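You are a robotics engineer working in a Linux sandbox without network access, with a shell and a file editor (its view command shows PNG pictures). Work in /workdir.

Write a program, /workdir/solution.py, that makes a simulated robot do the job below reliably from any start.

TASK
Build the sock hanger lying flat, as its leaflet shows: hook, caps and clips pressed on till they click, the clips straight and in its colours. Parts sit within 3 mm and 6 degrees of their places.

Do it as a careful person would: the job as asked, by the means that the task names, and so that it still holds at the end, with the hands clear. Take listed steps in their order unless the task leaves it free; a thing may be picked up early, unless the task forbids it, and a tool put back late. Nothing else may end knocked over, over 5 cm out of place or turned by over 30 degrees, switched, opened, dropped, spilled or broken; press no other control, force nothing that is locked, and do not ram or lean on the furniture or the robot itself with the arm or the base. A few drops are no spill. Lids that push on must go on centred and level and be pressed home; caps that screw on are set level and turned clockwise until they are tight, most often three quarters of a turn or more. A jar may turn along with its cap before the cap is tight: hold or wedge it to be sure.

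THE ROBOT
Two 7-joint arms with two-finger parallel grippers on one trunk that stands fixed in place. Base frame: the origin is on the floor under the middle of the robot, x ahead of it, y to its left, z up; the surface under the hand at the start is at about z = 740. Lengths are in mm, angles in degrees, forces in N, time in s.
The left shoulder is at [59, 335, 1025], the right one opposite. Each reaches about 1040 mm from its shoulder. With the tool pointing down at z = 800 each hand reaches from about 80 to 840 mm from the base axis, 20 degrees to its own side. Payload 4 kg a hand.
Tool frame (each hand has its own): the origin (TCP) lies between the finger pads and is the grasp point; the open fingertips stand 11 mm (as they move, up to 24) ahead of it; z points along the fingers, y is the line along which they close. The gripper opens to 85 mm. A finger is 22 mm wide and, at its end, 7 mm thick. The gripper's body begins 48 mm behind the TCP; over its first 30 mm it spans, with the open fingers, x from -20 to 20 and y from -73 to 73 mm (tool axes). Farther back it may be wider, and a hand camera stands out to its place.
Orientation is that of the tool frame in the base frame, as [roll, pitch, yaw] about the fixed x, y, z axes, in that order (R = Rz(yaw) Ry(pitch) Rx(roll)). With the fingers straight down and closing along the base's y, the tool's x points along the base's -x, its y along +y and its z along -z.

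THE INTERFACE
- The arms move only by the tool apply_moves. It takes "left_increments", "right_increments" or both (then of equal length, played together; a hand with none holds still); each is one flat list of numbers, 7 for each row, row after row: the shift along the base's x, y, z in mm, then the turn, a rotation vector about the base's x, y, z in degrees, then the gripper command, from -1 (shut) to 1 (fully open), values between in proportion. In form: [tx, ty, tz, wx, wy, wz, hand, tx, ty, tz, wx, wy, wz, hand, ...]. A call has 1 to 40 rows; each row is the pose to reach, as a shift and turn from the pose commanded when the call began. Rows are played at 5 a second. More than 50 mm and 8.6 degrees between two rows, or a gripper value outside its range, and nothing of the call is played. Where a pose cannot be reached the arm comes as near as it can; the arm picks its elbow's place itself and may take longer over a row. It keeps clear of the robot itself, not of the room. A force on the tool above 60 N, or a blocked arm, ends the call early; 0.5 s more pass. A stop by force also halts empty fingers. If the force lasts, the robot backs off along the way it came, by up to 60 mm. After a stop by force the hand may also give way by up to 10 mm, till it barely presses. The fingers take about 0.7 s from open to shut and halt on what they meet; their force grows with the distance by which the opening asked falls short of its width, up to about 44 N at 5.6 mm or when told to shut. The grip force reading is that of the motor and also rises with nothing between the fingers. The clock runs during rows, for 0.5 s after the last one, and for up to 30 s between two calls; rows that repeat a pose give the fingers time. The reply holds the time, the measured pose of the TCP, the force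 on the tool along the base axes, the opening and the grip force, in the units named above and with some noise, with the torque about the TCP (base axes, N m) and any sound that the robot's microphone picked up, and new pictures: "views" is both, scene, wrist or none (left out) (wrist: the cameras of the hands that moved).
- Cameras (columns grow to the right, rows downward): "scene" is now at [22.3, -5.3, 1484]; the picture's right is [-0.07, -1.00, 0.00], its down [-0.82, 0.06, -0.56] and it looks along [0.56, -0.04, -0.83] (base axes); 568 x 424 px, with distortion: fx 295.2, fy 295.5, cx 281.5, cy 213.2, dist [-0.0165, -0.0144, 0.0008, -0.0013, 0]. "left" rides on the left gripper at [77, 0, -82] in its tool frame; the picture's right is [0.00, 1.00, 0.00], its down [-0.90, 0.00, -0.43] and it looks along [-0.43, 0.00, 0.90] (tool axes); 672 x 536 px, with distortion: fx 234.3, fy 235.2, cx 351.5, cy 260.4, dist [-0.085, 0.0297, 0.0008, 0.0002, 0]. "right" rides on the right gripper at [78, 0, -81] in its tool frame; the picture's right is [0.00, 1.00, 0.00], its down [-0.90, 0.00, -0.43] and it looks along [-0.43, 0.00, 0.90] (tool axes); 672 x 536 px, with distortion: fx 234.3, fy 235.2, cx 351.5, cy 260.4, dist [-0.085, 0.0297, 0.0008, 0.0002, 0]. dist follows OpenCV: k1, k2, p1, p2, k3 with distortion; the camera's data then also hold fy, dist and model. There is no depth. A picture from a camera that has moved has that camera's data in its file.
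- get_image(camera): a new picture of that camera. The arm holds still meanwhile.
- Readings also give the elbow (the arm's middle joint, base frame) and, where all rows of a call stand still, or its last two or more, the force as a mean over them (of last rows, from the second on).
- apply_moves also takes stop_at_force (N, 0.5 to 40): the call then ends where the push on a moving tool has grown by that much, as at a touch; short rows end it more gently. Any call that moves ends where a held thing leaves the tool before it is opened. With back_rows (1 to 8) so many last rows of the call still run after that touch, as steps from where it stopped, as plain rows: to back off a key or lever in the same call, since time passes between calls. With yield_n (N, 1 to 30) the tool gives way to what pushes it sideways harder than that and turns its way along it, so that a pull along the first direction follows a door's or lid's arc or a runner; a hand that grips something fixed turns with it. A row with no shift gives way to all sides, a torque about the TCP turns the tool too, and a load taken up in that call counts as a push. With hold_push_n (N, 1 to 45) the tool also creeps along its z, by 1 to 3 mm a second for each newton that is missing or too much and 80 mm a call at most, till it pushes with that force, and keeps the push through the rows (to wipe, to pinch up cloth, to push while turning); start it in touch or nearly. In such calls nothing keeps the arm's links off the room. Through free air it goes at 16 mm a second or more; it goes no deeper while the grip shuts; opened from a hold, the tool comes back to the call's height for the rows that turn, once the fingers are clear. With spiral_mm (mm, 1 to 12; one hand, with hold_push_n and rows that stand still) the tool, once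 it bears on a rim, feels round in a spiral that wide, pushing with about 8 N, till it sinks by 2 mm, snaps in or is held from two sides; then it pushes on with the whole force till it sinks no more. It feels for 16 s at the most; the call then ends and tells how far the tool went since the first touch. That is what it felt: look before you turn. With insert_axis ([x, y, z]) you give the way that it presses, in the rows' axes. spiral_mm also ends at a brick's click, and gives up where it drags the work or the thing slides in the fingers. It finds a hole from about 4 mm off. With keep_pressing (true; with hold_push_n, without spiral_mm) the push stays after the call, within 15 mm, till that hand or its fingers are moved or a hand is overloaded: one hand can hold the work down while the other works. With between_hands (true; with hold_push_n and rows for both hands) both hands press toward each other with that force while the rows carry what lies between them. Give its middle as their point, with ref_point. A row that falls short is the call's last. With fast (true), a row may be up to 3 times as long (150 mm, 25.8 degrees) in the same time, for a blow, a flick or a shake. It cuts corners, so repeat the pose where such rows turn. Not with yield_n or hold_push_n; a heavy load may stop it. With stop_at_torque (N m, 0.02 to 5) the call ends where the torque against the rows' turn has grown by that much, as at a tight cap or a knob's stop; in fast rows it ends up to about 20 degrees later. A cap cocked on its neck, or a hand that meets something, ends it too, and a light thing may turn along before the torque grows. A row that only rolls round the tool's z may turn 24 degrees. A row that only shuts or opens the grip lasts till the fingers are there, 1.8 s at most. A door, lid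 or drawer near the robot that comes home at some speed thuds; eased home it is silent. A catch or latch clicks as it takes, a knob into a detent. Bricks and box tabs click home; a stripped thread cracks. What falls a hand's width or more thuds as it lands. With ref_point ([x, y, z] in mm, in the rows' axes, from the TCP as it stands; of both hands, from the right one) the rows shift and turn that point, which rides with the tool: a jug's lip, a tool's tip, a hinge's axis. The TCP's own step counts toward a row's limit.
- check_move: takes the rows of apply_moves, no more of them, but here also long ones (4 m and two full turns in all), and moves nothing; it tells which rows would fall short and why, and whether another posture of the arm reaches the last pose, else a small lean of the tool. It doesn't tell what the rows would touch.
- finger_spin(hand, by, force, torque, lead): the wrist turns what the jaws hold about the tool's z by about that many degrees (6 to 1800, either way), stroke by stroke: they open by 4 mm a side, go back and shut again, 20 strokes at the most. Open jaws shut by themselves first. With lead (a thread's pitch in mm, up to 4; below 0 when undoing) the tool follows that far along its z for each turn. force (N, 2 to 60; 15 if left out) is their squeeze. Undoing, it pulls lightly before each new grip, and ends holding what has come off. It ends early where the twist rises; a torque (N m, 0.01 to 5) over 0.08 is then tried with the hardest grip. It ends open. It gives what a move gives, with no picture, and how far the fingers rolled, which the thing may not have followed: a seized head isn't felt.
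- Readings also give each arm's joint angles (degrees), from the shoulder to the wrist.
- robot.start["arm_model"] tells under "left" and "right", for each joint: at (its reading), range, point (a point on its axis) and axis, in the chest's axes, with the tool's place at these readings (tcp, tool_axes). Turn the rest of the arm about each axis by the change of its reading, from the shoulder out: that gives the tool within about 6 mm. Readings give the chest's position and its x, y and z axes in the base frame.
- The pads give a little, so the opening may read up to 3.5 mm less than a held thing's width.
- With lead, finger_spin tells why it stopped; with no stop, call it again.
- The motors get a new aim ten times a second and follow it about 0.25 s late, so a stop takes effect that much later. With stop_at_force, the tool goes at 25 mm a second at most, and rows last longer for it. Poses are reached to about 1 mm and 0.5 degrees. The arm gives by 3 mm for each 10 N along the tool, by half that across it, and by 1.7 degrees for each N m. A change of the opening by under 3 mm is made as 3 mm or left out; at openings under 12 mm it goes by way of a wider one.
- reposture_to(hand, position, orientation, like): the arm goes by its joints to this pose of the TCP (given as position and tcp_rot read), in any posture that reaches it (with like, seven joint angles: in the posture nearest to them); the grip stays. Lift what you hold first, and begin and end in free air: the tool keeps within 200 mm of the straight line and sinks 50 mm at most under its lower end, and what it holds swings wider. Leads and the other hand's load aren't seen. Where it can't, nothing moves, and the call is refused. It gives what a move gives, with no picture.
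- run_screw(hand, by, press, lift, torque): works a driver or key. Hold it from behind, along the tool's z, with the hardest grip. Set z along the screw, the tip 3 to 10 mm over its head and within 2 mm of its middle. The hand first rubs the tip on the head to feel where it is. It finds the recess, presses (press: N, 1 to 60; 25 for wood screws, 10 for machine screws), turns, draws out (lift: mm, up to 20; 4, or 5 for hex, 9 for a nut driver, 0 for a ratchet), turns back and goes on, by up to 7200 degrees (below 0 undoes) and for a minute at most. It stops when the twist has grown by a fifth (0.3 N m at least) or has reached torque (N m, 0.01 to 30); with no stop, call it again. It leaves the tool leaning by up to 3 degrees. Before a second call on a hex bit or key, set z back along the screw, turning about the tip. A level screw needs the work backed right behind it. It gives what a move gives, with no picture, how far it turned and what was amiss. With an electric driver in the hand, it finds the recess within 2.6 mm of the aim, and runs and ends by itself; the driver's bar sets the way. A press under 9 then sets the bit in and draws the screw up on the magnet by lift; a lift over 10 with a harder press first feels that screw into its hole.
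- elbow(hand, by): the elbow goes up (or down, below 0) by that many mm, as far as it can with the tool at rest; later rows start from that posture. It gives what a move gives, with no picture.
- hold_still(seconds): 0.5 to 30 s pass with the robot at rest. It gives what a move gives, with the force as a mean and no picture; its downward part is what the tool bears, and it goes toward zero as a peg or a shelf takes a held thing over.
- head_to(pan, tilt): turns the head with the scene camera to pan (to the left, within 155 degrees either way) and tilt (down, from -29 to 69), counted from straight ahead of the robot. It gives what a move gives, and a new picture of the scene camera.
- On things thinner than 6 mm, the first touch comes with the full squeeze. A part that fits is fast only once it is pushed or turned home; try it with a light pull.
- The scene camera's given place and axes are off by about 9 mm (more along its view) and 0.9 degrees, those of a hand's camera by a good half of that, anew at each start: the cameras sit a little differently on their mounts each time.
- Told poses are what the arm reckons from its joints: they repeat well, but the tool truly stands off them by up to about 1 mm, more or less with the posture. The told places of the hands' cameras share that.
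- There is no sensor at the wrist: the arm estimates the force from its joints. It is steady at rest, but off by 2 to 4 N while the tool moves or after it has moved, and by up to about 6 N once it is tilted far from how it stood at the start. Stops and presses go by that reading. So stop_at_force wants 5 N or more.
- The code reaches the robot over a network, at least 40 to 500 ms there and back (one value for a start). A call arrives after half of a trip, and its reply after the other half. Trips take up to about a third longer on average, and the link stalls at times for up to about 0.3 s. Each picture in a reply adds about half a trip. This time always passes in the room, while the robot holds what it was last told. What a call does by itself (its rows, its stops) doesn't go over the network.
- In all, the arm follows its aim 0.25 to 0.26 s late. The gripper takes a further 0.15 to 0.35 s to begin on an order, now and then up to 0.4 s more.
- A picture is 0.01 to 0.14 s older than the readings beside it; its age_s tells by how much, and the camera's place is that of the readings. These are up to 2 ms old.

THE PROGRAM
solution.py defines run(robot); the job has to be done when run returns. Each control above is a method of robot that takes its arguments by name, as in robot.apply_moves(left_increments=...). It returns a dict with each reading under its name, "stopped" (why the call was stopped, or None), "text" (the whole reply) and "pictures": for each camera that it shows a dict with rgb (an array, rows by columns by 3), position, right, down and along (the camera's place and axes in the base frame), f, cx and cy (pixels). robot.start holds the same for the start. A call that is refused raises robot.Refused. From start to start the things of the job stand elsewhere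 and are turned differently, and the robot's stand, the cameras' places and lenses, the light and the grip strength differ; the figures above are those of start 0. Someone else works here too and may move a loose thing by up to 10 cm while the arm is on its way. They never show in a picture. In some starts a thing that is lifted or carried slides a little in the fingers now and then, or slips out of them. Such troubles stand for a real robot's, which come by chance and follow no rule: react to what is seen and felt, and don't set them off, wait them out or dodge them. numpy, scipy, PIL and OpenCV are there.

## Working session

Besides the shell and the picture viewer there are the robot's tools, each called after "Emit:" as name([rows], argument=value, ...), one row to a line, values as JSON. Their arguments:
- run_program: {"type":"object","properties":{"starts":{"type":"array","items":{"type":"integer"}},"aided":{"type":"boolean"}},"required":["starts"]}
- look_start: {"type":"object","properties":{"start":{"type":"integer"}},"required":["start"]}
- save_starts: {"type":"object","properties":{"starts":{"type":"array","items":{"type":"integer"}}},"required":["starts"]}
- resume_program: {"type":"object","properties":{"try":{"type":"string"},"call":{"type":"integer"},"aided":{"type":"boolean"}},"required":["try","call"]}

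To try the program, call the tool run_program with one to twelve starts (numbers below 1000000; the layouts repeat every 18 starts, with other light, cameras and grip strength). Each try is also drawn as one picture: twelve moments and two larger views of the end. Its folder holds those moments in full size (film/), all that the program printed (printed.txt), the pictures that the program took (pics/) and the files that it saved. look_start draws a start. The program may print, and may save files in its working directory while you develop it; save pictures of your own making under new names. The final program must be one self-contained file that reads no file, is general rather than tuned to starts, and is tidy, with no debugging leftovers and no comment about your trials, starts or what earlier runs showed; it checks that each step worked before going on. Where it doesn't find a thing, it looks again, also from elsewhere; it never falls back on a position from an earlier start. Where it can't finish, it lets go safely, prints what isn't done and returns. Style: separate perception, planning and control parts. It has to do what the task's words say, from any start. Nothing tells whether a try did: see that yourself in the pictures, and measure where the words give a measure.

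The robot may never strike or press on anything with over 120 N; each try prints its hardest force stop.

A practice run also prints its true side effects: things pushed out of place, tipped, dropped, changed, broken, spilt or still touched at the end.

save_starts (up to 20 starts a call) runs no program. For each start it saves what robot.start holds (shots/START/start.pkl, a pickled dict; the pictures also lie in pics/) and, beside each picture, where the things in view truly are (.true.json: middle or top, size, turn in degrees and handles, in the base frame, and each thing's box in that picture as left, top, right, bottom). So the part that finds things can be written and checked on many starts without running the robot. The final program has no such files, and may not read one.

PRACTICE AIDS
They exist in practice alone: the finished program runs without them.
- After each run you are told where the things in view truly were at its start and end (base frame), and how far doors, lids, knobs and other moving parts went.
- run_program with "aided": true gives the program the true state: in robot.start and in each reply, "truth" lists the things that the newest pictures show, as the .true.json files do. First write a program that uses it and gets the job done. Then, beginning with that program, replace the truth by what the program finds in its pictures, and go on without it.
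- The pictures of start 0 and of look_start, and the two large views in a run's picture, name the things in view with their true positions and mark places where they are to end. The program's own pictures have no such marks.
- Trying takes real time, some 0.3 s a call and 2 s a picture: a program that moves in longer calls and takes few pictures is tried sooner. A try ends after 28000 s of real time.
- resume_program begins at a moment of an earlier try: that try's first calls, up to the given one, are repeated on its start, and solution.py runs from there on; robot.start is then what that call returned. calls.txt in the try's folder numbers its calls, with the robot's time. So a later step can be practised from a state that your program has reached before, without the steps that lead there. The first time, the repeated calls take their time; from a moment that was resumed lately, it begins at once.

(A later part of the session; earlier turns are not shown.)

```bash
cd /workdir && cat src/44_plan.py
```

```text
# ======================================================================================
# Planning: grasps, and which part goes where next
# ======================================================================================

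FINGER_THICKNESS = 7.0
FINGER = np.array([[x, y, -back] for x in np.linspace(-11, 11, 9)
                   for y, back in ((0, 0), (3.5, 0), (7.5, 0), (7.5, 9), (9, 18), (19, 31), (30, 45))])
BODY = np.array([[x, y, z] for x in (-20, 0, 20) for y, z in ((0, -47), (40, -47), (40, -24), (58, -55), (75, -85))]
                + [[x, y, z] for x, z in ((55, -82), (100, -66), (110, -90)) for y in (0, 24)], float)
CARRY_HEIGHT = 42.0  # of anything's lowest point above the board
RELEASE_GAP = 9.0  # by how much the fingers open to let go
MOUNT_PITCHES = (12, 20, 4, -6, 28)
MOUNT_HOLDS = {  # how far along a part it is held for mounting, how high the fingertips are and how wide it is there
    'hook': (0.0, 7.3, 15.0), 'link': (0.0, 2.5, 12.0), 'cap': (0.0, 2.0, 16.0), 'clip': (-22.0, 2.7, 18.6)}
SQUARING_HOLDS = {'hook': (52.0, 4.0, 51.6), 'link': (0.0, 2.5, 12.0), 'clip': (-52.0, 4.0, 15.5)}
STATIONS = {  # where else it can be held, across its length
    'frame': [(0, -22), (0, 22)], 'bar': [(0, 0), (0, -46), (0, 46), (0, -93), (0, 93)], 'hook': [(0, 0), (52, 0)],
    'link': [(0, 0), (12, 0), (-12, 0)], 'clip': [(-24, 0), (-44, 0), (-58, 0)], 'cap': [(0, 0)]}
HOVERS = {  # where a held part waits beside its seat, so that the camera sees both: ahead and outward
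    'hook': (-60, 0), 'link': (-40, 35), 'cap': (0, 25), 'clip': (-16, 0)}
HOVER_HEIGHT = 22.0
STRAIGHT, SQUARE = 2.2, 1.2  # a part is straightened if it is more askew; the bar, if it lies farther aside
GRASP_PITCHES, GRASP_ROLLS = (8, -4, 20, -16, 32, -28, 42), (0, 10, 15, 19, 24)  # a leaning hand reaches farther
GRASP_GAPS = ((13, 13), (8, 8), (5, 5), (3, 13), (13, 3), (3, 3))  # between a part and the fingers as they come down
SNUG_GAP = 6.0  # the least that they add up to


@lru_cache(maxsize=200)
def hand_points(width, opening, margin=0.0):
    """Points on the hand's underside while its fingers go from one opening to another."""
    half = np.vstack([FINGER * [1 + margin / 11, 1, 1] + [0, gap / 2, finger_reach(gap)]
                      for gap in np.linspace(width, opening + 2 * margin, 4)] + [BODY])
    return np.vstack([half, half * [1, -1, 1]])


def headroom(relief, tool, points):
    points = apply(tool, points)
    return float((points[:, 2] - relief.at(points)).min())


def fingers_on(point, pitch, width, yaw=0.0, roll=0.0):
    """The tool's pose with the pads on both sides of a point and their lowest corner at its height."""
    sense = 1.0 if pitch >= 0 else -1.0
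    return (shift(*point) @ turn(z=yaw) @ turn(x=roll) @ shift(-sense * 11 * max(0.0, 1 - abs(pitch) / 45))
            @ tool_axes(0, pitch) @ shift(sense * 11, 0, -finger_reach(width)))


def mount_hold(kind, pitch):
    """The tool's pose in the axes of a part that it is to mount."""
    along, height, width = MOUNT_HOLDS[kind]
    tool = fingers_on((along, 0, height), pitch, width)
    if kind == 'clip':  # as near to the eye as the rail lets the fingers come
        tool = shift(-RAIL_WIDTH / 2 - 1.7 - apply(tool, [11, 0, finger_reach(width)])[0]) @ tool
    return tool


def hover_pose(slot, place):
    ahead, outward = HOVERS[slot.kind]
    return place @ shift(ahead, outward * np.sign(slot.seat[1, 3]), HOVER_HEIGHT)


@dataclass
class Hold:
    """How the hand works on a mounted part, in the axes of its place."""
    tool: np.ndarray
    opening: float = 0.0
    point: np.ndarray = None  # where the fingertips bear


def pressing_holds(kind):
    """Holds in which the shut fingertips rest on a part, as near to its pin as they can without touching that."""
    if kind == 'cap':
        return [Hold(fingers_on((0, 0, 12), pitch, 0), point=12 * UP) for pitch in (0, 8, 16, 24)]
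    sense, pitches = (1, (10, 20, 30)) if kind == 'hook' else (-1, (-8, -2, 4))
    tools = [shift(sense * (5.8 + 4 * max(0.0, sense * np.tan(np.radians(pitch)))), 0, 14)
             @ tool_axes(0, pitch) @ shift(sense * 11, 0, -finger_reach(0)) for pitch in pitches]
    return [Hold(tool, point=apply(tool, [-11 * np.sign(pitch), 0, finger_reach(0)]))
            for tool, pitch in zip(tools, pitches)]


def squaring_holds(kind, askew):
    """Holds from which shutting the fingers turns a part straight."""
    along, height, width = SQUARING_HOLDS[kind]
    lever = abs(along) + 11 + (RAIL_SPACING / 2 if kind == 'link' else 0)
    opening = min(FULL_OPENING, width + 8 + 2 * lever * np.sin(np.radians(abs(askew))))
    return [Hold(fingers_on((along, 0, height), pitch, width), opening) for pitch in MOUNT_PITCHES]


def sits_well(error):
    """Whether a part lies within what the job allows."""
    return error is not None and np.hypot(*error[:2, 3]) < 3 and abs(heading(error)) < 6


def nearer_side(point):
    return 'left' if point[1] > 0 else 'right'


class PinSearch:
    """Where to try next for a pin that was missed: the likeliest place that no touch has ruled out."""
    STEP, SCATTER, CAPTURE = 0.1, 1.1, 0.9

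    def __init__(self):
        self.offsets = TopView((0, 0, 0), (4, 4), self.STEP).points
        self.odds = np.exp(-np.linalg.norm(self.offsets, axis=2) / self.SCATTER)

    def next_offset(self):
        odds = cv2.GaussianBlur(self.odds, (0, 0), 0.6 * self.CAPTURE / self.STEP)
        return self.offsets[np.unravel_index(np.argmax(odds), odds.shape)]

    def missed(self, offset):
        self.odds *= 0.02 + ramp(np.linalg.norm((self.offsets - offset)[..., :2], axis=2), self.CAPTURE, 0.6)


def alike_poses(part):
    """The poses in which a part would look as it does."""
    turns = range(0, 360, 360 if part.rest == 1 else {'cap': 30, 'link': 180}.get(part.kind, 360))
    axis = part.lean[:3, 2]
    return sorted((turned_about(part.pose, part.middle, axis * angle) for angle in turns),
                  key=lambda pose: abs(replace(part, pose=pose).yaw))


def squared(pose, point, across):
    """A part's pose after the jaws have turned its nearest axis onto the line along which they close."""
    cosines = across @ pose[:3, :3]
    nearest = np.argmax(np.abs(cosines))
    twist = np.cross(pose[:3, nearest] * np.sign(cosines[nearest]), across)
    return turned_about(pose, point, np.degrees(twist / np.sinc(np.arcsin(min(1.0, np.linalg.norm(twist))) / np.pi)))


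@dataclass
class Handling:
    """How a part is held to be laid down again."""
    attitude: np.ndarray  # in which it is let go
    rest: int  # in which it then lands
    stations: list
    leans: list  # the hand's yaw against the part, and its pitch
    height: float = -2.0  # of the fingertips above the part's underside, at least
    gap: float = RELEASE_GAP

    def landing(self, kind, pose, level):
        """The pose in which a part comes to lie: it falls about its lowest corner."""
        foot = HULLS[kind][np.argmin(apply(pose, HULLS[kind])[:, 2])]
        flat = lying(kind, self.rest, 0, 0, heading(pose @ inverse(self.attitude)), level)
        return shift(*(apply(pose, foot) - apply(flat, foot))[:2]) @ flat


def either_way(pitches):
    return [(yaw, pitch) for pitch in pitches for yaw in (0, 180)]


def carrying(part):
    """Moves a part as it lies."""
    return Handling(RESTS[part.kind][part.rest], part.rest, STATIONS[part.kind], either_way(GRASP_PITCHES))


def rolling(axis, stations, height):
    """Rolls a long part off its side, as far as lets its edge meet the board just before the lower finger."""
    lean = np.degrees(np.arctan2(FINGER_THICKNESS, height)) + 3
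    return Handling(turn(*lean * np.array(axis)), 0, stations, either_way((0, 14, -14)), height, gap=6.0)


def upending(sense, station):
    """Swings a part that lies upside down over its eye, and stands it on that, leaning the right way."""
    leans = [(90 - 90 * sense, pitch) for pitch in (58, 50, 66)]
    return Handling(turn(y=65 * sense), 0, [station], leans, gap=2 * RELEASE_GAP)


TIPPINGS = {  # for each rest but the upright one
    ('cap', 1): Handling(turn(y=14), 0, STATIONS['cap'], [(0, -26), (180, 50)]),
    ('cap', 2): Handling(turn(y=104), 1, STATIONS['cap'], [(0, -26), (180, 50)]),
    ('bar', 1): rolling((0, 1, 0), STATIONS['bar'], 11.0),
    ('bar', 2): rolling((0, -1, 0), STATIONS['bar'], 11.0),
    ('link', 1): rolling((1, 0, 0), STATIONS['link'], 8.5),
    ('clip', 1): rolling((1, 0, 0), [(-46, 0), (-54, 0)], 10.5),
    ('clip', 2): rolling((-1, 0, 0), [(-46, 0), (-54, 0)], 10.5),
    ('clip', 3): upending(1, (-56, 0)),
    ('link', 2): upending(1, (-12, 0)),
    ('hook', 1): upending(-1, (52, 0))}


def next_hold(part):
    """About how the hand will come for a part."""
    if part.rest == 0 and part.kind in MOUNT_HOLDS:
        return part.pose @ mount_hold(part.kind, MOUNT_PITCHES[0])
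    handling = TIPPINGS[part.kind, part.rest] if part.rest else carrying(part)
    flip, pitch = handling.leans[0]
    point = apply(part.pose, [*handling.stations[0], MIDDLES[part.kind][2]])
    return fingers_on(point, pitch, 16, part.yaw + flip + (90 if part.kind in FACES else 0))


@dataclass
class Grasp:
    part: Part
    tool: np.ndarray
    grip: np.ndarray  # the part's pose in the tool frame once the jaws have shut
    width: float
    opening: float
    handling: Handling

    def holds(self, width):
        """Whether shut fingers that stand so wide apart have the part between them."""
        return width > max(3.0, self.width / 2 - 2)

    @property
    def sink(self):
        """How much higher the hand has to stay till its fingers are nearly shut, if one hangs lower."""
        return (self.opening - self.width - SNUG_GAP) / 2 * abs(self.tool[2, 1])


@dataclass
class Plan:
    side: str
    grasp: Grasp
    slot: Slot = None  # where the part is mounted
    target: np.ndarray = None  # or else its pose when it is let go


def mount_grasps(part, pitch, relief):
    """Grasps from which an upright part can go straight onto its pin."""
    width = MOUNT_HOLDS[part.kind][2]
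    for pose in alike_poses(part):
        pose = lying(part.kind, 0, *part.middle[:2], heading(pose), part.middle[2] - MIDDLES[part.kind][2])
        tool = pose @ mount_hold(part.kind, pitch)
        for gap in (16, 10, SNUG_GAP):
            if headroom(relief, tool, hand_points(width, width + gap, 1.5)) > 1.2:
                yield Grasp(part, tool, inverse(tool) @ pose, width, width + gap, carrying(part))
                break


def any_grasps(part, relief, handling, roll=0):
    """All grasps by which a part can be handled so, the best first."""
    kind, rated = part.kind, []
    for pose, (rank, station) in itertools.product(alike_poses(part), enumerate(handling.stations)):
        yaw = replace(part, pose=pose).yaw + (90 if kind in FACES else 0)
        axes = shift(*apply(pose, [*station, MIDDLES[kind][2]])) @ turn(z=yaw)
        points = apply(inverse(axes) @ pose, CLOUDS[kind])
        points = points[(np.abs(points[:, 0]) < 10) & (np.abs(points[:, 1]) < 28)]
        width = float(np.ptp(points[:, 1]))
        middle = apply(axes, [0, (points[:, 1].min() + points[:, 1].max()) / 2, 0])
        bottom, top = axes[2, 3] + points[:, 2].min(), axes[2, 3] + points[:, 2].max()
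        for (order, (flip, pitch)), lean in itertools.product(enumerate(handling.leans), {roll, -roll}):
            centred = fingers_on((*middle[:2], 0), pitch, width, yaw + flip, lean)
            slant, held = abs(centred[2, 1]) / 2, squared(pose, middle, centred[:3, 1])
            for left, right in GRASP_GAPS:
                tool = shift(*axes[:3, 1] * (left - right) / 2) @ centred
                room = min(headroom(relief, tool, hand_points(width, width + gap, 1.5)) + slant * (gap - SNUG_GAP)
                           for gap in (left + right, SNUG_GAP))
                height = max((1.0 if roll else 2.0) - room, bottom + handling.height)
                if top - height < max(3.5, 2 + slant * width):
                    continue
                grasp = Grasp(part, shift(z=height) @ tool, inverse(shift(z=height) @ centred) @ held,
                              width, width + left + right, handling)
                drop = apply(let_go_at(grasp, handling.attitude, 0.0), HULLS[kind])[:, 2].min()
                if drop < 8:
                    rated.append((4 * max(0.0, 7 - top + height) + 15 / left + 15 / right + rank + order / 4 + drop
                                  + abs(wrap(yaw + flip)) / 90, grasp))
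    return [grasp for _, grasp in sorted(rated, key=lambda pair: pair[0])]


def lies_sideways(tool):
    """Whether one finger is under what the hand holds."""
    return abs(tool[2, 1]) > 0.5


def let_go_at(grasp, pose, level):
    """A held part's pose, raised or lowered till it or the hand just meets a level.

    The fingers need room to open, unless one lies under the part: that one stays down, and only the other gives way.
    """
    tool = pose @ inverse(grasp.grip)
    gap, room = (0, 0) if lies_sideways(tool) else (grasp.handling.gap, 1)
    hand = apply(tool, hand_points(grasp.width, grasp.width + gap))
    return shift(z=level - min(apply(pose, HULLS[grasp.part.kind])[:, 2].min(), hand[:, 2].min() - room)) @ pose


class Planner:
    """Chooses the next part, the arm and the grasp, and where the part goes."""
    PLACE_TOLERANCE = {'frame': (12.0, 4.0), 'bar': (3.0, 0.8)}

    def __init__(self, scene, reaches):
        self.scene, self.reaches = scene, reaches

    def in_place(self, rail, slack=1.0):
        """Whether the frame or the bar lies well enough for the next step."""
        offset = inverse(self.scene.place(self.scene.slot_of(rail.kind))) @ rail.pose
        far, askew = slack * np.array(self.PLACE_TOLERANCE[rail.kind])
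        return rail.rest == 0 and np.hypot(*offset[:2, 3]) < far and abs(heading(offset)) < askew

    def strayed_rails(self):
        """The frame or the bar if it has left its place before a link holds them together."""
        scene = self.scene
        return [rail for rail in (scene.frame, scene.bar) if rail and not scene.linked
                and scene.slot_of(rail.kind).filled and not self.in_place(rail, 2.5)]

    def crooked(self, errors, inspections):
        """The slots to straighten, with their angles. The bar is squared by turning a link."""
        slack = 1 + 0.3 * (inspections - 1)
        seen = {slot: error for slot, error in errors.items() if error is not None}
        crooked = [(slot, heading(error)) for slot, error in seen.items()
                   if slot.kind in ('hook', 'clip') and abs(heading(error)) > slack * STRAIGHT]
        shear = seen.get(self.scene.slot_of('bar'), np.eye(4))[1, 3]
        if abs(shear) > slack * SQUARE:
            links = [slot for slot in errors if slot.kind == 'link']
            crooked.append((links[inspections % 2], np.degrees(shear / RAIL_SPACING)))
        return crooked

    def resting_place(self, grasp, side):
        """Where to lay a held part down, out of the way if that can be."""
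        for keep_free in ([] if grasp.part.kind in FACES else self.scene.planned(), []):
            target = self.free_spot(grasp, side, keep_free)
            if target is not None:
                return target
        raise Trouble(f'there is no room for the {grasp.part.name}')

    def next_plan(self, slots, side):
        """What to do next toward filling the slots, or None if no part for them is known or can be taken."""
        scene = self.scene
        sides = sorted(SIDES, key=lambda other: other != side)
        loose = sorted(scene.loose, key=lambda part: (part.failures, part not in scene.fresh))
        zone = scene.relief(scene.planned())
        for part in loose:
            if part.kind not in ('frame', 'bar') and part.failures < 3 and self.crowds(part, zone, slots):
                plan = self.transfer(part, sides, scene.planned())
                if plan:
                    return plan
        pairs = [(part, slot) for part in loose for slot in slots if (part.kind, part.colour) == (slot.kind, slot.colour)]
        for _, equals in itertools.groupby(pairs, key=lambda pair: pair[0].failures):
            equals = sorted(equals, key=lambda pair: (
                pair[0] not in scene.fresh, nearer_side(pair[0].middle) != side,
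                np.linalg.norm(pair[0].middle - place_of(scene.place(pair[1])))))
            for plan_for in (self.direct, self.by_way_of_the_board):
                for part, slot in equals:
                    plan = plan_for(part, slot, sides)
                    if plan:
                        return plan
        return None

    def crowds(self, part, zone, slots):
        """Whether a part lies where the hanger is to be, and isn't about to go into it."""
        if part is self.scene.passed_on:
            return False
        return zone.space(apply(part.pose, CLOUDS[part.kind][::5])).min() < 14

    def direct(self, part, slot, sides):
        """A plan that takes a part straight to its slot."""
        scene, place = self.scene, self.scene.place(slot)
        relief = scene.obstacles(part)
        if part.rest:
            return None
        if slot.kind in ('frame', 'bar'):
            for grasp, side in itertools.product(any_grasps(part, relief, carrying(part))[:40], sides):
                target = let_go_at(grasp, place, scene.level)
                if self.reaches[side].allows(grasp.tool) and self.reaches[side].allows(target @ inverse(grasp.grip)):
                    return Plan(side, grasp, target=target)
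            return None
        uncertain = part.kind == 'link' and not relief.bears(part)
        if part.tilt > 3 or uncertain or part.doubted:
            return None
        for pitches, side in itertools.product((MOUNT_PITCHES[:3], MOUNT_PITCHES[3:]), sides):
            reach = self.reaches[side]
            for pitch in pitches:
                grip = inverse(mount_hold(slot.kind, pitch))
                if reach.allows(place @ inverse(grip), 15) and reach.allows(hover_pose(slot, place) @ inverse(grip), 25):
                    for grasp in mount_grasps(part, pitch, relief):
                        if reach.allows(grasp.tool):
                            return Plan(side, grasp, slot)
        return None

    def by_way_of_the_board(self, part, slot, sides):
        """A plan that lays a part down where and how it is easier to take for its slot."""
        place = self.scene.place(slot)
        next_side = nearer_side(place_of(place))
        keep_free = [] if slot.kind == 'bar' else [Part(slot.kind, slot.colour, place)]
        return self.transfer(part, sorted(sides, key=lambda side: side != next_side), keep_free, next_side)

    def transfer(self, part, sides, keep_free, next_side=None):
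        relief = self.scene.obstacles(part)
        ways = [(TIPPINGS[part.kind, part.rest], 0)] if part.rest else []
        for handling, roll in ways + [(carrying(part), roll) for roll in GRASP_ROLLS]:
            grasps = any_grasps(part, relief, handling, roll)
            for some, side in itertools.product((grasps[:12], grasps[12:]), sides):
                for grasp in itertools.islice((grasp for grasp in some if self.reaches[side].allows(grasp.tool)), 6):
                    target = self.free_spot(grasp, side, keep_free, next_side)
                    if target is not None:
                        return Plan(side, grasp, target=target)
        return None

    def free_spot(self, grasp, side, keep_free, next_side=None):
        """The pose in which to let a held part go on the board, well within the reach of the arm that takes it next."""
        scene, part, handling, options = self.scene, grasp.part, grasp.handling, []
        giver, taker = self.reaches[side], self.reaches[next_side or side]
        standing, reserved = scene.obstacles(part), scene.obstacles(part, keep_free)
        spots = apply(scene.board, TopView((0, 0, 0), (156, 420), 12).points.reshape(-1, 3))
        spots = spots[reserved.space(spots) > 16]
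        for yaw in heading(scene.board) + np.arange(-180, 180, 30):
            pose = let_go_at(grasp, turn(z=yaw) @ handling.attitude, 0.0)
            landed = replace(part, pose=handling.landing(part.kind, pose, 0.0), rest=handling.rest)
            pose, landed.pose = (shift(*-landed.middle[:2]) @ each for each in (pose, landed.pose))
            tool, again = pose @ inverse(grasp.grip), next_hold(landed)
            footprint = spots[:, None] + apply(landed.pose, CLOUDS[part.kind][::40])
            hand = apply(tool, hand_points(grasp.width, grasp.width + handling.gap))
            hand = spots[:, None] + np.vstack([hand[hand[:, 2] < 30][::3], place_of(tool)])
            space = np.minimum(reserved.space(footprint).min(1), standing.space(hand).min(1) + 7)
            wrists = spots + apply(tool, WRIST_IN_TOOL)
            cost = (4 * np.maximum(0, 26 - space) + 0.5 * giver.strain(wrists)
                    + taker.strain(spots + apply(again, WRIST_IN_TOOL))
                    + 0.15 * abs(yaw) + 0.04 * np.linalg.norm(spots - part.middle, axis=1))
            usable = (space > 12) & standing.on_board(footprint, 8).all(1) & (giver.stretch(wrists) < Reach.LONGEST - 8)
            options += [(cost[i], shift(*spots[i]), pose, again)
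                        for i in np.argsort(cost + 1e6 * ~usable)[[0, 8, 40, 120]] if usable[i]]
        options.sort(key=lambda option: option[0])
        for takers in ([taker], [giver], []):
            for _, spot, pose, again in options:
                if giver.allows(spot @ pose @ inverse(grasp.grip)) and all(arm.allows(spot @ again) for arm in takers):
                    return spot @ pose
        return None
```

```bash
cd /workdir && cat src/30_scene.py src/62_scout.py
```

```text
def find_held(view, part):
    """A part as it really lies between the fingers, given how it should."""
    pivot = view.tool @ shift(z=finger_reach(view.width) - 4)
    target, best = (view, SHAPES[part.kind], part.colour, None), None
    spread = [3, 0.5, 1, 0, 0, 0] if part.kind == 'cap' else [3, 0.5, 1, 0.5, 3, 2]
    for slid in (0, -6, 6):
        start = pivot @ shift(slid) @ inverse(pivot) @ part.pose
        pose, found = fit([target], start, pivot, spread, [8, 5, 3, 2, 2])
        if best is None or found > best.score + 0.1:
            best = replace(part, pose=pose, score=found)
        if best.score > 0.7:
            break
    return best


# ======================================================================================
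# Perception: what is known of the scene
# ======================================================================================

class Scene:
    """Where the board, the leaflet, the loose parts and the growing hanger are."""

    def __init__(self, board, rim, frame):
        self.board, self.rim, self.leaflet = board, rim, None
        self.frame, self.bar = Part('frame', 'white', frame), None
        self.loose, self.steps = [self.frame], []
        self.fresh = []  # the loose parts that the last picture showed closely
        self.passed_on = None  # the part that was laid down last

    @property
    def level(self):
        return self.board[2, 3]

    @property
    def slots(self):
        return [slot for step in self.steps for slot in step]

    def missing(self, kind):
        return [slot for slot in self.slots if slot.kind == kind and not slot.filled]

    def lacks(self, kind):
        return not self.steps or bool(self.missing(kind))

    def next_slots(self):
        """The empty slots of the first step that isn't finished."""
        return next((empty for step in self.steps if (empty := [slot for slot in step if not slot.filled])), [])

    @property
    def linked(self):
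        return len(self.missing('link')) < len(END_PINS)

    def slot_of(self, kind):
        return next(slot for slot in self.slots if slot.kind == kind)

    def rail(self, kind):
        return {'frame': self.frame, 'bar': self.bar}.get(kind)

    def place(self, slot):
        return (self.board if slot.base == 'board' else self.rail(slot.base).pose) @ slot.seat

    def built(self):
        return [self.rail(slot.kind) or Part(slot.kind, slot.colour, self.place(slot))
                for slot in self.slots if slot.filled]

    def planned(self):
        """The parts of the finished hanger."""
        poses, parts = {'board': self.board}, []
        for slot in self.slots:
            settled = slot.kind == 'frame' and slot.filled
            poses[slot.kind] = self.frame.pose if settled else poses[slot.base] @ slot.seat
            parts.append(Part(slot.kind, slot.colour, poses[slot.kind]))
        return parts

    def relief(self, parts):
        return Relief(self.board, self.rim, parts)

    def others(self, part):
        return self.built() + [other for other in self.loose if other is not part]

    def obstacles(self, part, more=()):
        """The relief among which a part is handled; what sits on the frame goes along with that."""
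        riders = [] if part is self.frame else self.built()
        return self.relief([*riders, *more, *(other for other in self.loose if other is not part)])

    def fill(self, slot, part):
        slot.filled = True
        if slot.kind == 'bar':
            self.bar = part
        if part in self.loose:
            self.loose.remove(part)

    def loosen(self, rail):
        """Counts the frame or the bar among the loose parts again."""
        self.slot_of(rail.kind).filled, self.bar = False, None if rail is self.bar else self.bar
        self.loose.append(rail)

    def take(self, part):
        self.loose.remove(part)
        self.fresh = []
        part.handled, part.slot = part.handled + 1, None

    def observe(self, view, focus, radius, held=None):
        """Brings the loose parts around a point up to date."""
        def wanted(points):
            return np.linalg.norm((points - focus)[..., :2], axis=-1) < radius

        known = self.built() + ([held] if held else [])
        relief, found = self.relief(self.built()), []
        hidden = grown(view.mask(LEAFLET_STAND, self.leaflet), 6)
        for colour in CLIP_COLOURS + (('teal',) if self.lacks('bar') else ()):
            alike = [part for part in known if part.colour == colour]
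            found += find_by_colour(view, relief, colour, wanted, hidden | view.silhouette(alike))
        hidden |= view.silhouette(known + found + [self.frame] + [part for part in self.loose if not wanted(part.middle)])
        for kind, find in (('link', find_links), ('cap', find_caps)):
            if self.lacks(kind):
                found += find(view, relief, wanted, hidden)
                hidden |= view.silhouette(found)
        self.merge(view, focus, [part for part in found if view.share(part) > 0.8])

    def merge(self, view, focus, found):
        self.fresh = []
        for old in [part for part in self.loose if part is not self.frame]:
            near = [new for new in found if new.name == old.name and np.linalg.norm(new.middle - old.middle) < 30]
            close = np.linalg.norm((old.middle - focus)[:2]) < 50
            if near:
                new = min(near, key=lambda new: np.linalg.norm(new.middle - old.middle))
                found.remove(new)
                if old.kind == 'cap' and old.handled and old.rest == new.rest == 1 and abs(wrap(new.yaw - old.yaw)) > 90:
                    new.pose = turned_about(new.pose, new.middle, 180 * UP)  # its two ends look alike from the side
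                old.pose, old.rest, old.score = new.pose, new.rest, new.score
                self.fresh += [old] * bool(close)
            elif close and view.share(old) > 0.8:
                self.loose.remove(old)
        self.loose += found

    def track(self, view, rail, held=None):
        """Follows the frame or the bar as it shifts a little. Returns how well it was seen."""
        load = view.silhouette([held] if held else [], 3)
        hidden = load | view.silhouette([part for part in self.others(rail) if part is not rail], 3)
        targets = [(view, FACES[rail.kind], FACE_COLOURS[rail.kind], hidden)]
        linked = [slot.seat[1, 3] for slot in self.slots if slot.kind == 'link' and slot.filled]
        for slot in self.slots:
            if slot.kind == 'cap' and slot.base == rail.kind and slot.seat[1, 3] in linked:
                shape, colour = (SHAPES['cap'], 'black') if slot.filled else (BARE_PIN, rail.colour)
                targets.append((view, [apply(slot.seat, solid) for solid in shape], colour, load))
        below = apply(inverse(rail.pose), place_of(view.pose))[1]
        pose, found = fit(targets, rail.pose, rail.pose @ shift(0, below), [3, 3, 1, 0, 0, 1.5], [8, 5, 3, 2, 2])
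        if found > 0.5:
            rail.pose = at_height(pose, self.level)
        return found

    def seat_error(self, view, slot):
        """How a mounted part lies in the axes of its place, or None if it isn't seen there."""
        place = self.place(slot)
        spread, best = [1.5, 1.5, 0, 0, 0, 0 if slot.kind == 'cap' else 6], (0.4, None)
        for askew in (0, -7, 7, -16, 16) if slot.kind in ('hook', 'clip') else (0,):
            pose, found = fit([(view, SHAPES[slot.kind], slot.colour, None)], place @ turn(z=askew), place, spread,
                              [8, 5, 3, 2, 2])
            if found > best[0]:
                best = found + 0.05, inverse(place) @ pose
            if found > 0.65:
                break
        return best[1]

    def lies_on_pins(self, view, slot, error):
        """Whether a link lies in its place, with the bar's pin standing up through its eye."""
        if error is None or np.hypot(*error[:2, 3]) > 3.5 or abs(heading(error)) > 4:
            return False
        pin = apply(self.place(slot) @ error, [[[-RAIL_SPACING / 2, 0, z] for z in range(7, 13)]])
        return sample(view.matte('teal'), view.pixels(pin)).mean() > 0.5

    def locate_work(self, view):
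        """Finds the frame and the bar anew in a view from high up. Returns whether they were found."""
        if self.track(view, self.frame) < 0.7:
            pose = find_rail([view], self.board, 'frame', 'white')
            if pose is None:
                return False
            self.frame.pose = pose
        if self.bar and self.track(view, self.bar) < 0.7:
            if not self.linked:
                self.loosen(self.bar)
            else:
                pose = find_rail([view], self.board, 'bar', 'teal', heading(self.frame.pose) + np.arange(-30, 31, 2))
                self.bar.pose = self.bar.pose if pose is None else pose
        return all(self.track(view, rail) > 0.6 for rail in (self.frame, self.bar) if rail)


# ======================================================================================
# Control: taking the cameras to where they see what is needed
# ======================================================================================

INSPECTION_STOPS = np.array([[85, 0, 0], [-40, 85, 0], [-40, -85, 0], [-125, -85, 0], [-125, 85, 0]])  # frame's axes


class Scout:
    """Builds up the scene and keeps it up to date."""

    def __init__(self, arms):
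        self.arms, self.scene, self.searches = arms, None, 0

    def view_of(self, point, gap, yaws=(0,), pitch=12.0, roll=0.0, ray=-27.0):
        """A picture of a point by the working hand, or None if it can't get there."""
        arm = self.arms.working
        arm.opening = FULL_OPENING
        for yaw in yaws:
            for pose in arm.reach.viewpoints(np.asarray(point, float), gap, yaw, pitch, roll, ray):
                if arm.try_going(arm.raised(pose, self.scene.level)):
                    return arm.look()
        return None

    def view_by_either(self, *arguments, **options):
        for arm in self.arms:
            self.arms.use(arm.side)
            view = self.view_of(*arguments, **options)
            if view:
                return view
        return None

    def find_workplace(self):
        for ahead, pitch in ((380, 20), (420, 35), (400, 5)):
            views = []
            for arm in self.arms:
                arm.go(shift(ahead, 280 * arm.reach.outward, 1000) @ tool_axes(0, pitch))
                views.append(arm.look())
            board = find_board(views)
            if board is None:
                continue
            for view in views:
                view.camera.cast = measure_cast(view, board)
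            frame = find_rail(views, board, 'frame', 'white')
            if frame is not None:
                return Scene(board, 40.0, frame)
        raise Trouble('the board with the frame is nowhere to be seen')

    def survey(self, side):
        """Looks over one half of the table, and learns from the frame how that hand's camera sits."""
        scene, arm = self.scene, self.arms.use(side)
        outward, first_mount = arm.reach.outward, arm.camera.mount
        for _ in range(3):
            views = [self.view_of(apply(scene.board, [ahead, 280 * outward, 0]), 330, pitch=pitch, ray=-pitch)
                     for ahead, pitch in ((-30, 0), (70, 15))]
            views += [self.view_of(apply(scene.frame.pose, [25, 0, 10]), gap, [yaw * outward], 10, roll * outward, -10)
                      for gap, yaw, roll in ((250, -70, 0), (250, 60, 0), (220, 0, -25), (160, 0, 0), (300, 0, 0))]
            views = [view for view in views if view]
            frame, found = calibrate(views, scene.frame.pose)
            if found > 0.8:
                arm.camera.calibrated = True
                scene.frame.pose = frame
                return views
            arm.camera.mount = first_mount
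            frame = find_rail(views[-1:], scene.board, 'frame', 'white')
            scene.frame.pose = scene.frame.pose if frame is None else frame
        raise Trouble(f"the {side} camera's pictures of the frame don't agree")

    def read_leaflet(self):
        """Finds the leaflet and reads the clips' colours from it."""
        scene = self.scene
        for aside in (0, -120, 120):
            view = self.view_of(apply(scene.board, [190, aside, 0]), 260, pitch=18, ray=0)
            scene.leaflet = view and find_leaflet(view, scene.board)
            if scene.leaflet is None:
                continue
            self.arms.set_room(leaflet=scene.leaflet, leaflet_width=LEAFLET_WIDTH + 20)
            scene.observe(view, apply(scene.board, [190, aside, 0]), 250)
            plan = apply(scene.leaflet, on_leaflet(PLAN_MIDDLE, 30.0))
            for arm, gap in itertools.product(self.arms, (180, 160, 200)):
                self.arms.use(arm.side)
                view = self.view_of(plan, gap, [heading(scene.leaflet)], pitch=20, ray=5)
                leaflet = view and find_leaflet(view, scene.board)
                colours = leaflet is not None and read_colours(view, leaflet)
                if colours:
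                    return colours
        raise Trouble("the leaflet can't be read")

    def explore(self):
        """Finds the board, the leaflet and the parts."""
        scene = self.scene = self.find_workplace()
        self.arms.set_room(middle=scene.board[1, 3], half_width=TABLE_WIDTH / 2 - 10,
                           leaflet=scene.board @ shift(BOARD_DEPTH / 2 + 40, 0, -BOARD_THICKNESS))
        for arm, other in itertools.permutations(self.arms):
            arm.reach.set_room(other_hand=place_of(other.reach.parking) + [30, 0, 0])
        views, levels = [], []
        for side in SIDES:
            views += self.survey(side)
            levels.append(scene.frame.pose[2, 3] + FACE_SEEMS_LOWER)
        scene.board = level_fit(views, BOARD, 'wood', at_height(scene.board, np.mean(levels)), [10, 5, 3])[0]
        scene.rim = find_rim(views, scene.board)
        scene.frame.pose = at_height(scene.frame.pose, scene.level)
        scene.steps = building_steps(*self.read_leaflet())
        for view in views:
            height = view.pose[2, 3] - scene.level
            if height > 270:
                scene.observe(view, place_of(view.pose), 0.95 * height)
        scene.fresh = []

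    def look_around(self, point, gap, radius, yaw=0.0):
        """Brings what is known around a point up to date. Returns the picture, or None."""
        view = self.view_of(point, gap, yaw + np.array([0, 45, -45, 90, -90, 180]))
        if view:
            self.scene.observe(view, point, radius)
        return view

    def look_at(self, part, yaw):
        if part is self.scene.frame:
            self.review()
            self.scene.fresh = [part]
        elif not self.look_around(part.middle, 290 if part.kind == 'bar' else 185, 110, yaw):
            raise Trouble(f"the {part.name} can't be seen")

    def review(self):
        """Looks at the whole work from above."""
        scene = self.scene
        middle = apply(scene.frame.pose, [-40, 0, 0])
        for gap, yaw in ((290, 0), (350, 30), (350, -30)):
            view = self.view_by_either(middle, gap, [yaw, yaw + 45, yaw - 45], pitch=10, ray=-18)
            if view and scene.locate_work(view):
                scene.observe(view, middle, 240)
                return
        raise Trouble("the work can't be found")

    def search(self, first_stops, is_enough):
        """Goes over the table, each time from elsewhere, till enough is known. Returns whether it is."""
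        self.searches += 1
        stops = [apply(self.scene.board, [x, y, 0]) for y in (0, 220, 440, -220, -440) for x in (-120, 20, 170)]
        for point in first_stops + stops:
            self.arms.use(nearer_side(point))
            self.look_around(point, 250 - 25 * (self.searches % 3), 170, yaw=40 * (self.searches % 3 - 1))
            if is_enough():
                return True
        return False

    def inspect(self):
        """Looks closely at the built hanger. Returns how each part lies in its place: None if it isn't seen there."""
        scene, errors, shears = self.scene, {}, []
        stops = apply(scene.frame.pose, INSPECTION_STOPS)
        nearest = {slot: np.argmin(np.linalg.norm(stops - apply(scene.place(slot), MIDDLES[slot.kind]), axis=1))
                   for slot in scene.slots if slot.kind not in FACES}
        for number, stop in enumerate(stops):
            view = self.view_by_either(stop, 200, heading(scene.frame.pose) + np.array([0, 30, -30]), ray=-12)
            slots = [slot for slot in nearest if nearest[slot] == number]
            found = {rail.kind: scene.track(view, rail) if view else 0.0 for rail in (scene.frame, scene.bar)}
            if min(found[slot.base] for slot in slots) < 0.5:
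                raise Trouble('the work has moved')
            if min(found.values()) > 0.7 and any(slot.kind == 'link' for slot in slots):
                shears.append(inverse(scene.place(scene.slot_of('bar'))) @ scene.bar.pose)
            errors.update({slot: scene.seat_error(view, slot) for slot in slots})
        errors[scene.slot_of('bar')] = halfway(shears[0], shears[-1]) if shears else None
        return errors
```

```bash
cd /workdir && cat src/60_arm.py wrap/dev_wrap.py lg sm ed.py
```

```text
# ======================================================================================
# Control: one arm
# ======================================================================================

PRESS_FORCES, TOUCH_FORCE, LET_UP_FORCE = (32, 45), 8, 2


class Arm:
    """Moves one arm, and keeps track of what it reads and holds."""

    def __init__(self, robot, side):
        self.robot, self.side, self.camera = robot, side, Camera()
        self.kinematics = Kinematics(robot.start, side)
        self.reach = Reach(self.kinematics, side)
        self.clicked, self.grasp = False, None
        self.read(robot.start)
        self.aim, self.opening = self.pose, FULL_OPENING

    def read(self, reply):
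        self.pose = shift(*reply[self.side + '_position'])
        self.pose[:3, :3] = Rotation.from_euler('xyz', reply[self.side + '_tcp_rot'], degrees=True).as_matrix()
        self.joints = np.array(reply[self.side + '_joint angles'], float)
        self.width = reply[self.side + '_width']
        self.clicked |= any(sound in str(reply.get('heard')) for sound in ('snap', 'click'))

    @property
    def held(self):
        """The part in the fingers, where it is now."""
        return self.grasp and replace(self.grasp.part, pose=self.pose @ self.grasp.grip)

    def look(self):
        return View(self.robot.get_image(camera=self.side)['pictures'][self.side], self.camera, self.pose, self.width)

    def play(self, poses, **options):
        """Plays poses as rows. Returns why the arm stopped early, or None."""
        grip = float(np.clip(2 * self.opening / FULL_OPENING - 1, -1, 1))
        stopped = None
        while poses and not stopped:
            rows = []
            for pose in poses[:40]:
                twist = rotation_vector(pose @ inverse(self.aim))
                if rows and np.linalg.norm(twist) > 165:
                    break
                rows.append([*(pose[:3, 3] - self.aim[:3, 3]), *twist, grip])
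            reply = self.robot.apply_moves(**{self.side + '_increments': np.ravel(rows).tolist()}, **options)
            self.read(reply)
            self.aim, poses = poses[len(rows) - 1], poses[len(rows):]
            stopped = reply['stopped'] or ('out of reach' if 'out of reach' in reply['text'] else None)
        # The next rows count from here, which makes up for the arm's steady lag but not for its scatter.
        self.aim = self.pose if stopped or 'hold_push_n' in options else halfway(self.aim, self.pose)
        return stopped

    def rows(self, goals, row_shift=ROW_SHIFT):
        """Poses through the goals; the arm dwells at each, so that it cuts no corner."""
        poses, joints = [self.aim], self.joints
        for goal in goals:
            leg = self.kinematics.path(joints, poses[-1], goal, row_shift)
            poses += leg + [goal] * (1 if goal is goals[-1] else 2)
            for pose in leg if goal is not goals[-1] else ():
                followed = self.kinematics.follow(joints, pose)
                joints = joints if followed is None else followed
        return poses[1:]

    def move(self, *goals, row_shift=ROW_SHIFT):
        """Goes straight through the goals in free air."""
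        stopped = self.play(self.rows(goals, row_shift))
        if stopped:
            raise Trouble(f'the {self.side} arm was stopped: {stopped}')

    def try_going(self, *goals, then=()):
        """Goes to the goals by a way that leaves the arm able to go on. Returns whether there is one."""
        load = apply(self.grasp.grip, HULLS[self.grasp.part.kind][::4]) if self.grasp else np.zeros((0, 3))
        route = self.reach.route(self.joints, list(goals), list(then), load)
        for posture, leg in route or ():
            if posture is not None:
                angles = Rotation.from_matrix(self.pose[:3, :3]).as_euler('xyz', degrees=True)
                self.read(self.robot.reposture_to(hand=self.side, position=self.pose[:3, 3].tolist(),
                                                  orientation=angles.tolist(), like=posture.tolist()))
                self.aim = self.pose
            self.move(*leg)
        return route is not None

    def go(self, *goals, then=()):
        if not self.try_going(*goals, then=then):
            raise Trouble(f'the {self.side} arm finds no way')

    def raised(self, pose, level):
        """A pose, lifted till the hand and its load are clear of all that lies on the board."""
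        points = hand_points(0, FULL_OPENING)
        if self.grasp:
            points = np.vstack([points, apply(self.grasp.grip, HULLS[self.grasp.part.kind])])
        return shift(z=max(0.0, level + CARRY_HEIGHT - apply(pose, points)[:, 2].min())) @ pose

    def set_opening(self, opening):
        self.opening = opening
        self.play([self.aim])

    def settle(self, goal):
        """Goes to a near pose, and once more from a little higher if it wasn't reached closely."""
        self.move(goal, row_shift=12)
        if distance(self.pose, goal) > 0.6:
            self.move(shift(z=4) @ goal, goal)

    def lower(self, goal, row_shift):
        """Goes toward a goal till something is touched. Returns how far above the goal the hand stays."""
        stopped = self.play(self.rows([goal], row_shift), stop_at_force=TOUCH_FORCE)
        if stopped and 'force' not in stopped:
            raise Trouble(f'the {self.side} arm was stopped: {stopped}')
        return self.pose[2, 3] - goal[2, 3]

    def press(self, point):
        """Pushes straight down at a point that the hand is touching, harder till it clicks, and lets up.

        The arm bends aside under the load, so it is led against that bend: else it would drag the work along.
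        """
        travel, twist = self.kinematics.give(self.joints, point - place_of(self.pose))
        axis, load = travel / np.linalg.norm(travel), TOUCH_FORCE / 2
        for force in (*PRESS_FORCES, LET_UP_FORCE):
            if self.clicked and force > load:
                continue
            turns = np.outer(np.minimum(np.arange(1, 9) / 4, 1), twist * (force - load) / -axis[2])
            poses = [turned_about(self.aim, place_of(self.aim), vector) for vector in turns]
            if self.play(poses, hold_push_n=force, insert_axis=axis.tolist()):
                return
            load = force


class Arms:
    """The two arms: one works while the other is parked."""

    def __init__(self, robot):
        self.both = {side: Arm(robot, side) for side in SIDES}
        self.working = self.both['right']

    def __iter__(self):
        """The working arm, then the other."""
        return iter(sorted(self.both.values(), key=lambda arm: arm is not self.working))

    def set_room(self, **changes):
        for arm in self:
            arm.reach.set_room(**changes)

    def park(self):
        self.working.go(self.working.reach.parking)

    def use(self, side):
        if side != self.working.side:
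            self.park()
            self.working = self.both[side]
        return self.working


# ---------------------------------------------------------------- development logging
import pickle, time, traceback, functools
np.set_printoptions(suppress=True, precision=2, linewidth=250)
LOG = open('log.txt', 'w')
DEV = dict(depth=0, calls=0, looks=[], t=0.0, cpu=time.process_time())
def P(*a): print('  ' * DEV['depth'] + ' '.join(str(x) for x in a), file=LOG, flush=True)
def ps(pose): return f'[{pose[0,3]:.1f} {pose[1,3]:.1f} {pose[2,3]:.1f} h{heading(pose):.1f} t{np.degrees(np.arccos(np.clip(pose[2,2],-1,1))):.1f}]'
def ts(pose):
    y = heading(pose @ DOWN); r = rotation_vector(turn(z=-y) @ pose @ DOWN)
    return f'[{pose[0,3]:.1f} {pose[1,3]:.1f} {pose[2,3]:.1f} y{y:.1f} p{-r[1]:.1f} r{r[0]:.1f}]'
def show(x):
    if isinstance(x, Part): return f'{x.name} r{x.rest} {ps(x.pose)} s{x.score:.2f}'
    if isinstance(x, Slot): return f'<{x.name}>'
    if isinstance(x, Grasp): return f'G({show(x.part)} tool{ts(x.tool)} w{x.width:.1f} o{x.opening:.1f})'
    if isinstance(x, Plan): return f'Plan({x.side} {show(x.grasp)} -> {show(x.slot) if x.slot else ps(x.target)})'
    if isinstance(x, View): return f'view{getattr(x, "number", "")}'
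    if isinstance(x, np.ndarray): return (ts(x) if x[2, 2] < -0.2 else ps(x)) if x.shape == (4, 4) else str(x)
    if isinstance(x, (list, tuple)): return '(' + ', '.join(show(y) for y in x[:12]) + ')'
    if isinstance(x, float): return f'{x:.2f}'
    return str(x)[:80]
def traced(owner, name, result=True, args=True):
    f = getattr(owner, name) if owner else globals()[name]
    @functools.wraps(f)
    def g(*a, **k):
        P(f'> {name}', *(show(x) for x in a[1 if owner else 0:] if args)); DEV['depth'] += 1; t0 = time.process_time()
        try: r = f(*a, **k)
        finally: DEV['depth'] -= 1
        if result and r is not None: P(f'< {name}', show(r), f'({time.process_time() - t0:.1f}s)')
        return r
    setattr(owner, name, g) if owner else globals().__setitem__(name, g)
class Spy:
    def __init__(self, robot): self.r, self.start, self.Refused = robot, robot.start, robot.Refused
    def __getattr__(self, name):
        def call(**k):
            try: o = getattr(self.r, name)(**k)
            except self.Refused as x: P('REFUSED', name, x); raise
            DEV['calls'] += 1; DEV['t'] = o.get('t', DEV['t']); DEV['reply'] = o
            side = k.get('hand') or k.get('camera') or ('left' if 'left_increments' in k else 'right')
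            if name != 'get_image':
                pose = shift(*o[side + '_position']); pose[:3, :3] = Rotation.from_euler('xyz', o[side + '_tcp_rot'], degrees=True).as_matrix()
                n = len(k.get(side + '_increments', ())) // 7
                P(f'#{DEV["calls"]} {DEV["t"]:.0f}s {side[0]} {name if not n else n}', ts(pose), 'F', np.array(o.get(side + '_mean force', o[side + '_contact_force'])).round(0), f'w{o[side + "_width"]}',
                  {a: b for a, b in k.items() if a in ('stop_at_force', 'hold_push_n')} or '', 'STOP ' + str(o['stopped'])[-50:] if o.get('stopped') else '', 'HEARD ' + str(o['heard']) if o.get('heard') else '')
            return o
        return call
_look = Arm.look
def look(self):
    v = _look(self); v.number = DEV['calls'] + 1; b = DEV.get('builder'); sc = b and b.scene
    parts = lambda l: [(p.kind, p.colour, p.pose.copy(), p.rest) for p in l]
    DEV['looks'].append(dict(n=v.number, side=self.side, tool=v.tool, width=v.width, mount=self.camera.mount, cast=self.camera.cast, calibrated=self.camera.calibrated,
        held=self.grasp and parts([self.held])[0], truth=DEV['reply'].get('truth'),
        scene=sc and dict(board=sc.board, rim=sc.rim, leaflet=sc.leaflet, frame=sc.frame.pose, bar=sc.bar and sc.bar.pose, loose=parts(sc.loose), slots=[(s.colour, s.filled) for s in sc.slots])))
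    P(f'#{DEV["calls"]} picture {v.number:03d}_{self.side}')
    return v
Arm.look = look
_observe = Scene.observe
def observe(self, view, focus, radius, held=None):
    t0 = time.process_time(); before = {id(p): (p, p.pose) for p in self.loose}; _observe(self, view, focus, radius, held)
    P(f'observe {show(view)} {np.array(focus)} {radius:.0f} ({time.process_time() - t0:.1f}s)')
    for p in self.loose:
        if id(p) not in before: P('   new', show(p))
        elif p in self.fresh: P('   fresh', show(p), 'moved', (p.pose - before[id(p)][1])[:3, 3])
    for p, _ in before.values():
        if p not in self.loose: P('   gone', show(p))
Scene.observe = observe
_track = Scene.track
def track(self, view, rail, held=None):
    b = rail.pose; f = _track(self, view, rail, held); P('track', rail.kind, f'{f:.2f}', ps(rail.pose), 'moved', ps(inverse(b) @ rail.pose)); return f
Scene.track = track
_held = find_held
def find_held(view, part):
    r = _held(view, part); d = inverse(part.pose) @ r.pose; P('held', show(r), 'moved', d[:3, 3], rotation_vector(d)); return r
for _o, _names in ((Scout, 'find_workplace survey read_leaflet look_at review search'), (Builder, 'recover'),
                   (Handler, 'pick lay_down thread thread_link press_with_fingertips mount straighten withdraw')):
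    for _n in _names.split(): traced(_o, _n)
traced(Planner, 'next_plan', args=False); traced(Scene, 'fill'); traced(Scene, 'loosen'); traced(Arm, 'press'); traced(None, 'calibrate', args=False)
_seat = Scene.seat_error
def seat_error(self, view, slot):
    r = _seat(self, view, slot); P('seat', slot.name, None if r is None else ps(r)); return r
Scene.seat_error = seat_error
_inspect = Scout.inspect
def inspect(self):
    r = _inspect(self); P('INSPECTED', '; '.join(f"{s.name[4:]} " + ('None' if e is None else f'{e[0,3]:.1f} {e[1,3]:.1f} h{heading(e):.1f}') for s, e in r.items())); return r
Scout.inspect = inspect
_init = Scout.__init__
def __init__(self, arms): DEV['builder'] = self; _init(self, arms)
Scout.__init__ = __init__
_Tinit = Trouble.__init__
def _t(self, *a): P('!! TROUBLE', *a); _Tinit(self, *a)
Trouble.__init__ = _t
_run = run
def run(robot):
    try: _run(Spy(robot))
    except Exception: P(traceback.format_exc()); print(traceback.format_exc()[-900:])
    finally:
        P('END', DEV['calls'], 'calls', DEV['t'], 's; cpu', round(time.process_time() - DEV['cpu']))
        pickle.dump(dict(looks=DEV['looks'], start={k: v for k, v in robot.start.items() if k != 'pictures'}), open('looks.pkl', 'wb'))
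#!/bin/bash
# lg RUN FROM TO : compact log;  lg RUN g PATTERN
f=$(ls -d runs/*$1* | tail -1)/log.txt
c() { sed "s/{'stop_at_force': \([0-9]*\)}/s\1/; s/{'hold_push_n': \([0-9]*\)}/H\1/; s/  */ /g; s/ *$//; s/; the commanded pose is now the measured one//; s/ t0.0\]/]/g; s/ 749.[0-9] / /g" | cut -c1-${W:-170}; }
if [ "$2" = g ]; then grep -nE "$3" $f | c; else sed -n "$2,$3p" $f | grep -v 'next_plan$' | c; fi
#!/bin/bash
# sm RUN [FROM [N]] : one line per pick / trouble
f=$(ls -d runs/*$1* | tail -1)/log.txt
grep -nE "TROUBLE|INSPECTED|> straighten|> press_with|END|^ *> pick|> lay_down|> mount|> search|loosen|Traceback" $f | awk -F: -v a=${2:-0} '$1>=a' | sed -E "s/ +/ /g; s/; the commanded pose is now the measured one//; s/ t0.0\]/]/g; s/ 749.[0-9] / /g; s/\.[0-9]+//g; s/ s[01] tool\[[-0-9 ]*/ [/; s/> pick G\(//; s/the (left|right) arm was stopped: stopped in//" | awk '/> (lay_down|mount)/{sub(/^[0-9]+: ?> (lay_down|mount)/," ->"); printf "%s",$0; next}{printf "\n%s",$0}' | cut -c1-${W:-170} | head -${3:-70}
def sub(path, old, new, count=1):
    path='/workdir/'+path; s=open(path).read(); assert old in s, (path, old[:60]); open(path,'w').write(s.replace(old,new,count))
def between(path, first, last, new):
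    path='/workdir/'+path; s=open(path).read(); a=s.index(first); b=s.index(last,a) if last else len(s); open(path,'w').write(s[:a]+new+s[b:])
HEAD,KIT,VIEW,LAY,FIND,S,KIN,P,A,SC,H,J=['src/'+n+'.py' for n in '00_head 10_parts 20_view 24_layout 26_find 30_scene 40_kinematics 44_plan 60_arm 62_scout 64_handler 70_job'.split()]
W='wrap/dev_wrap.py'
```

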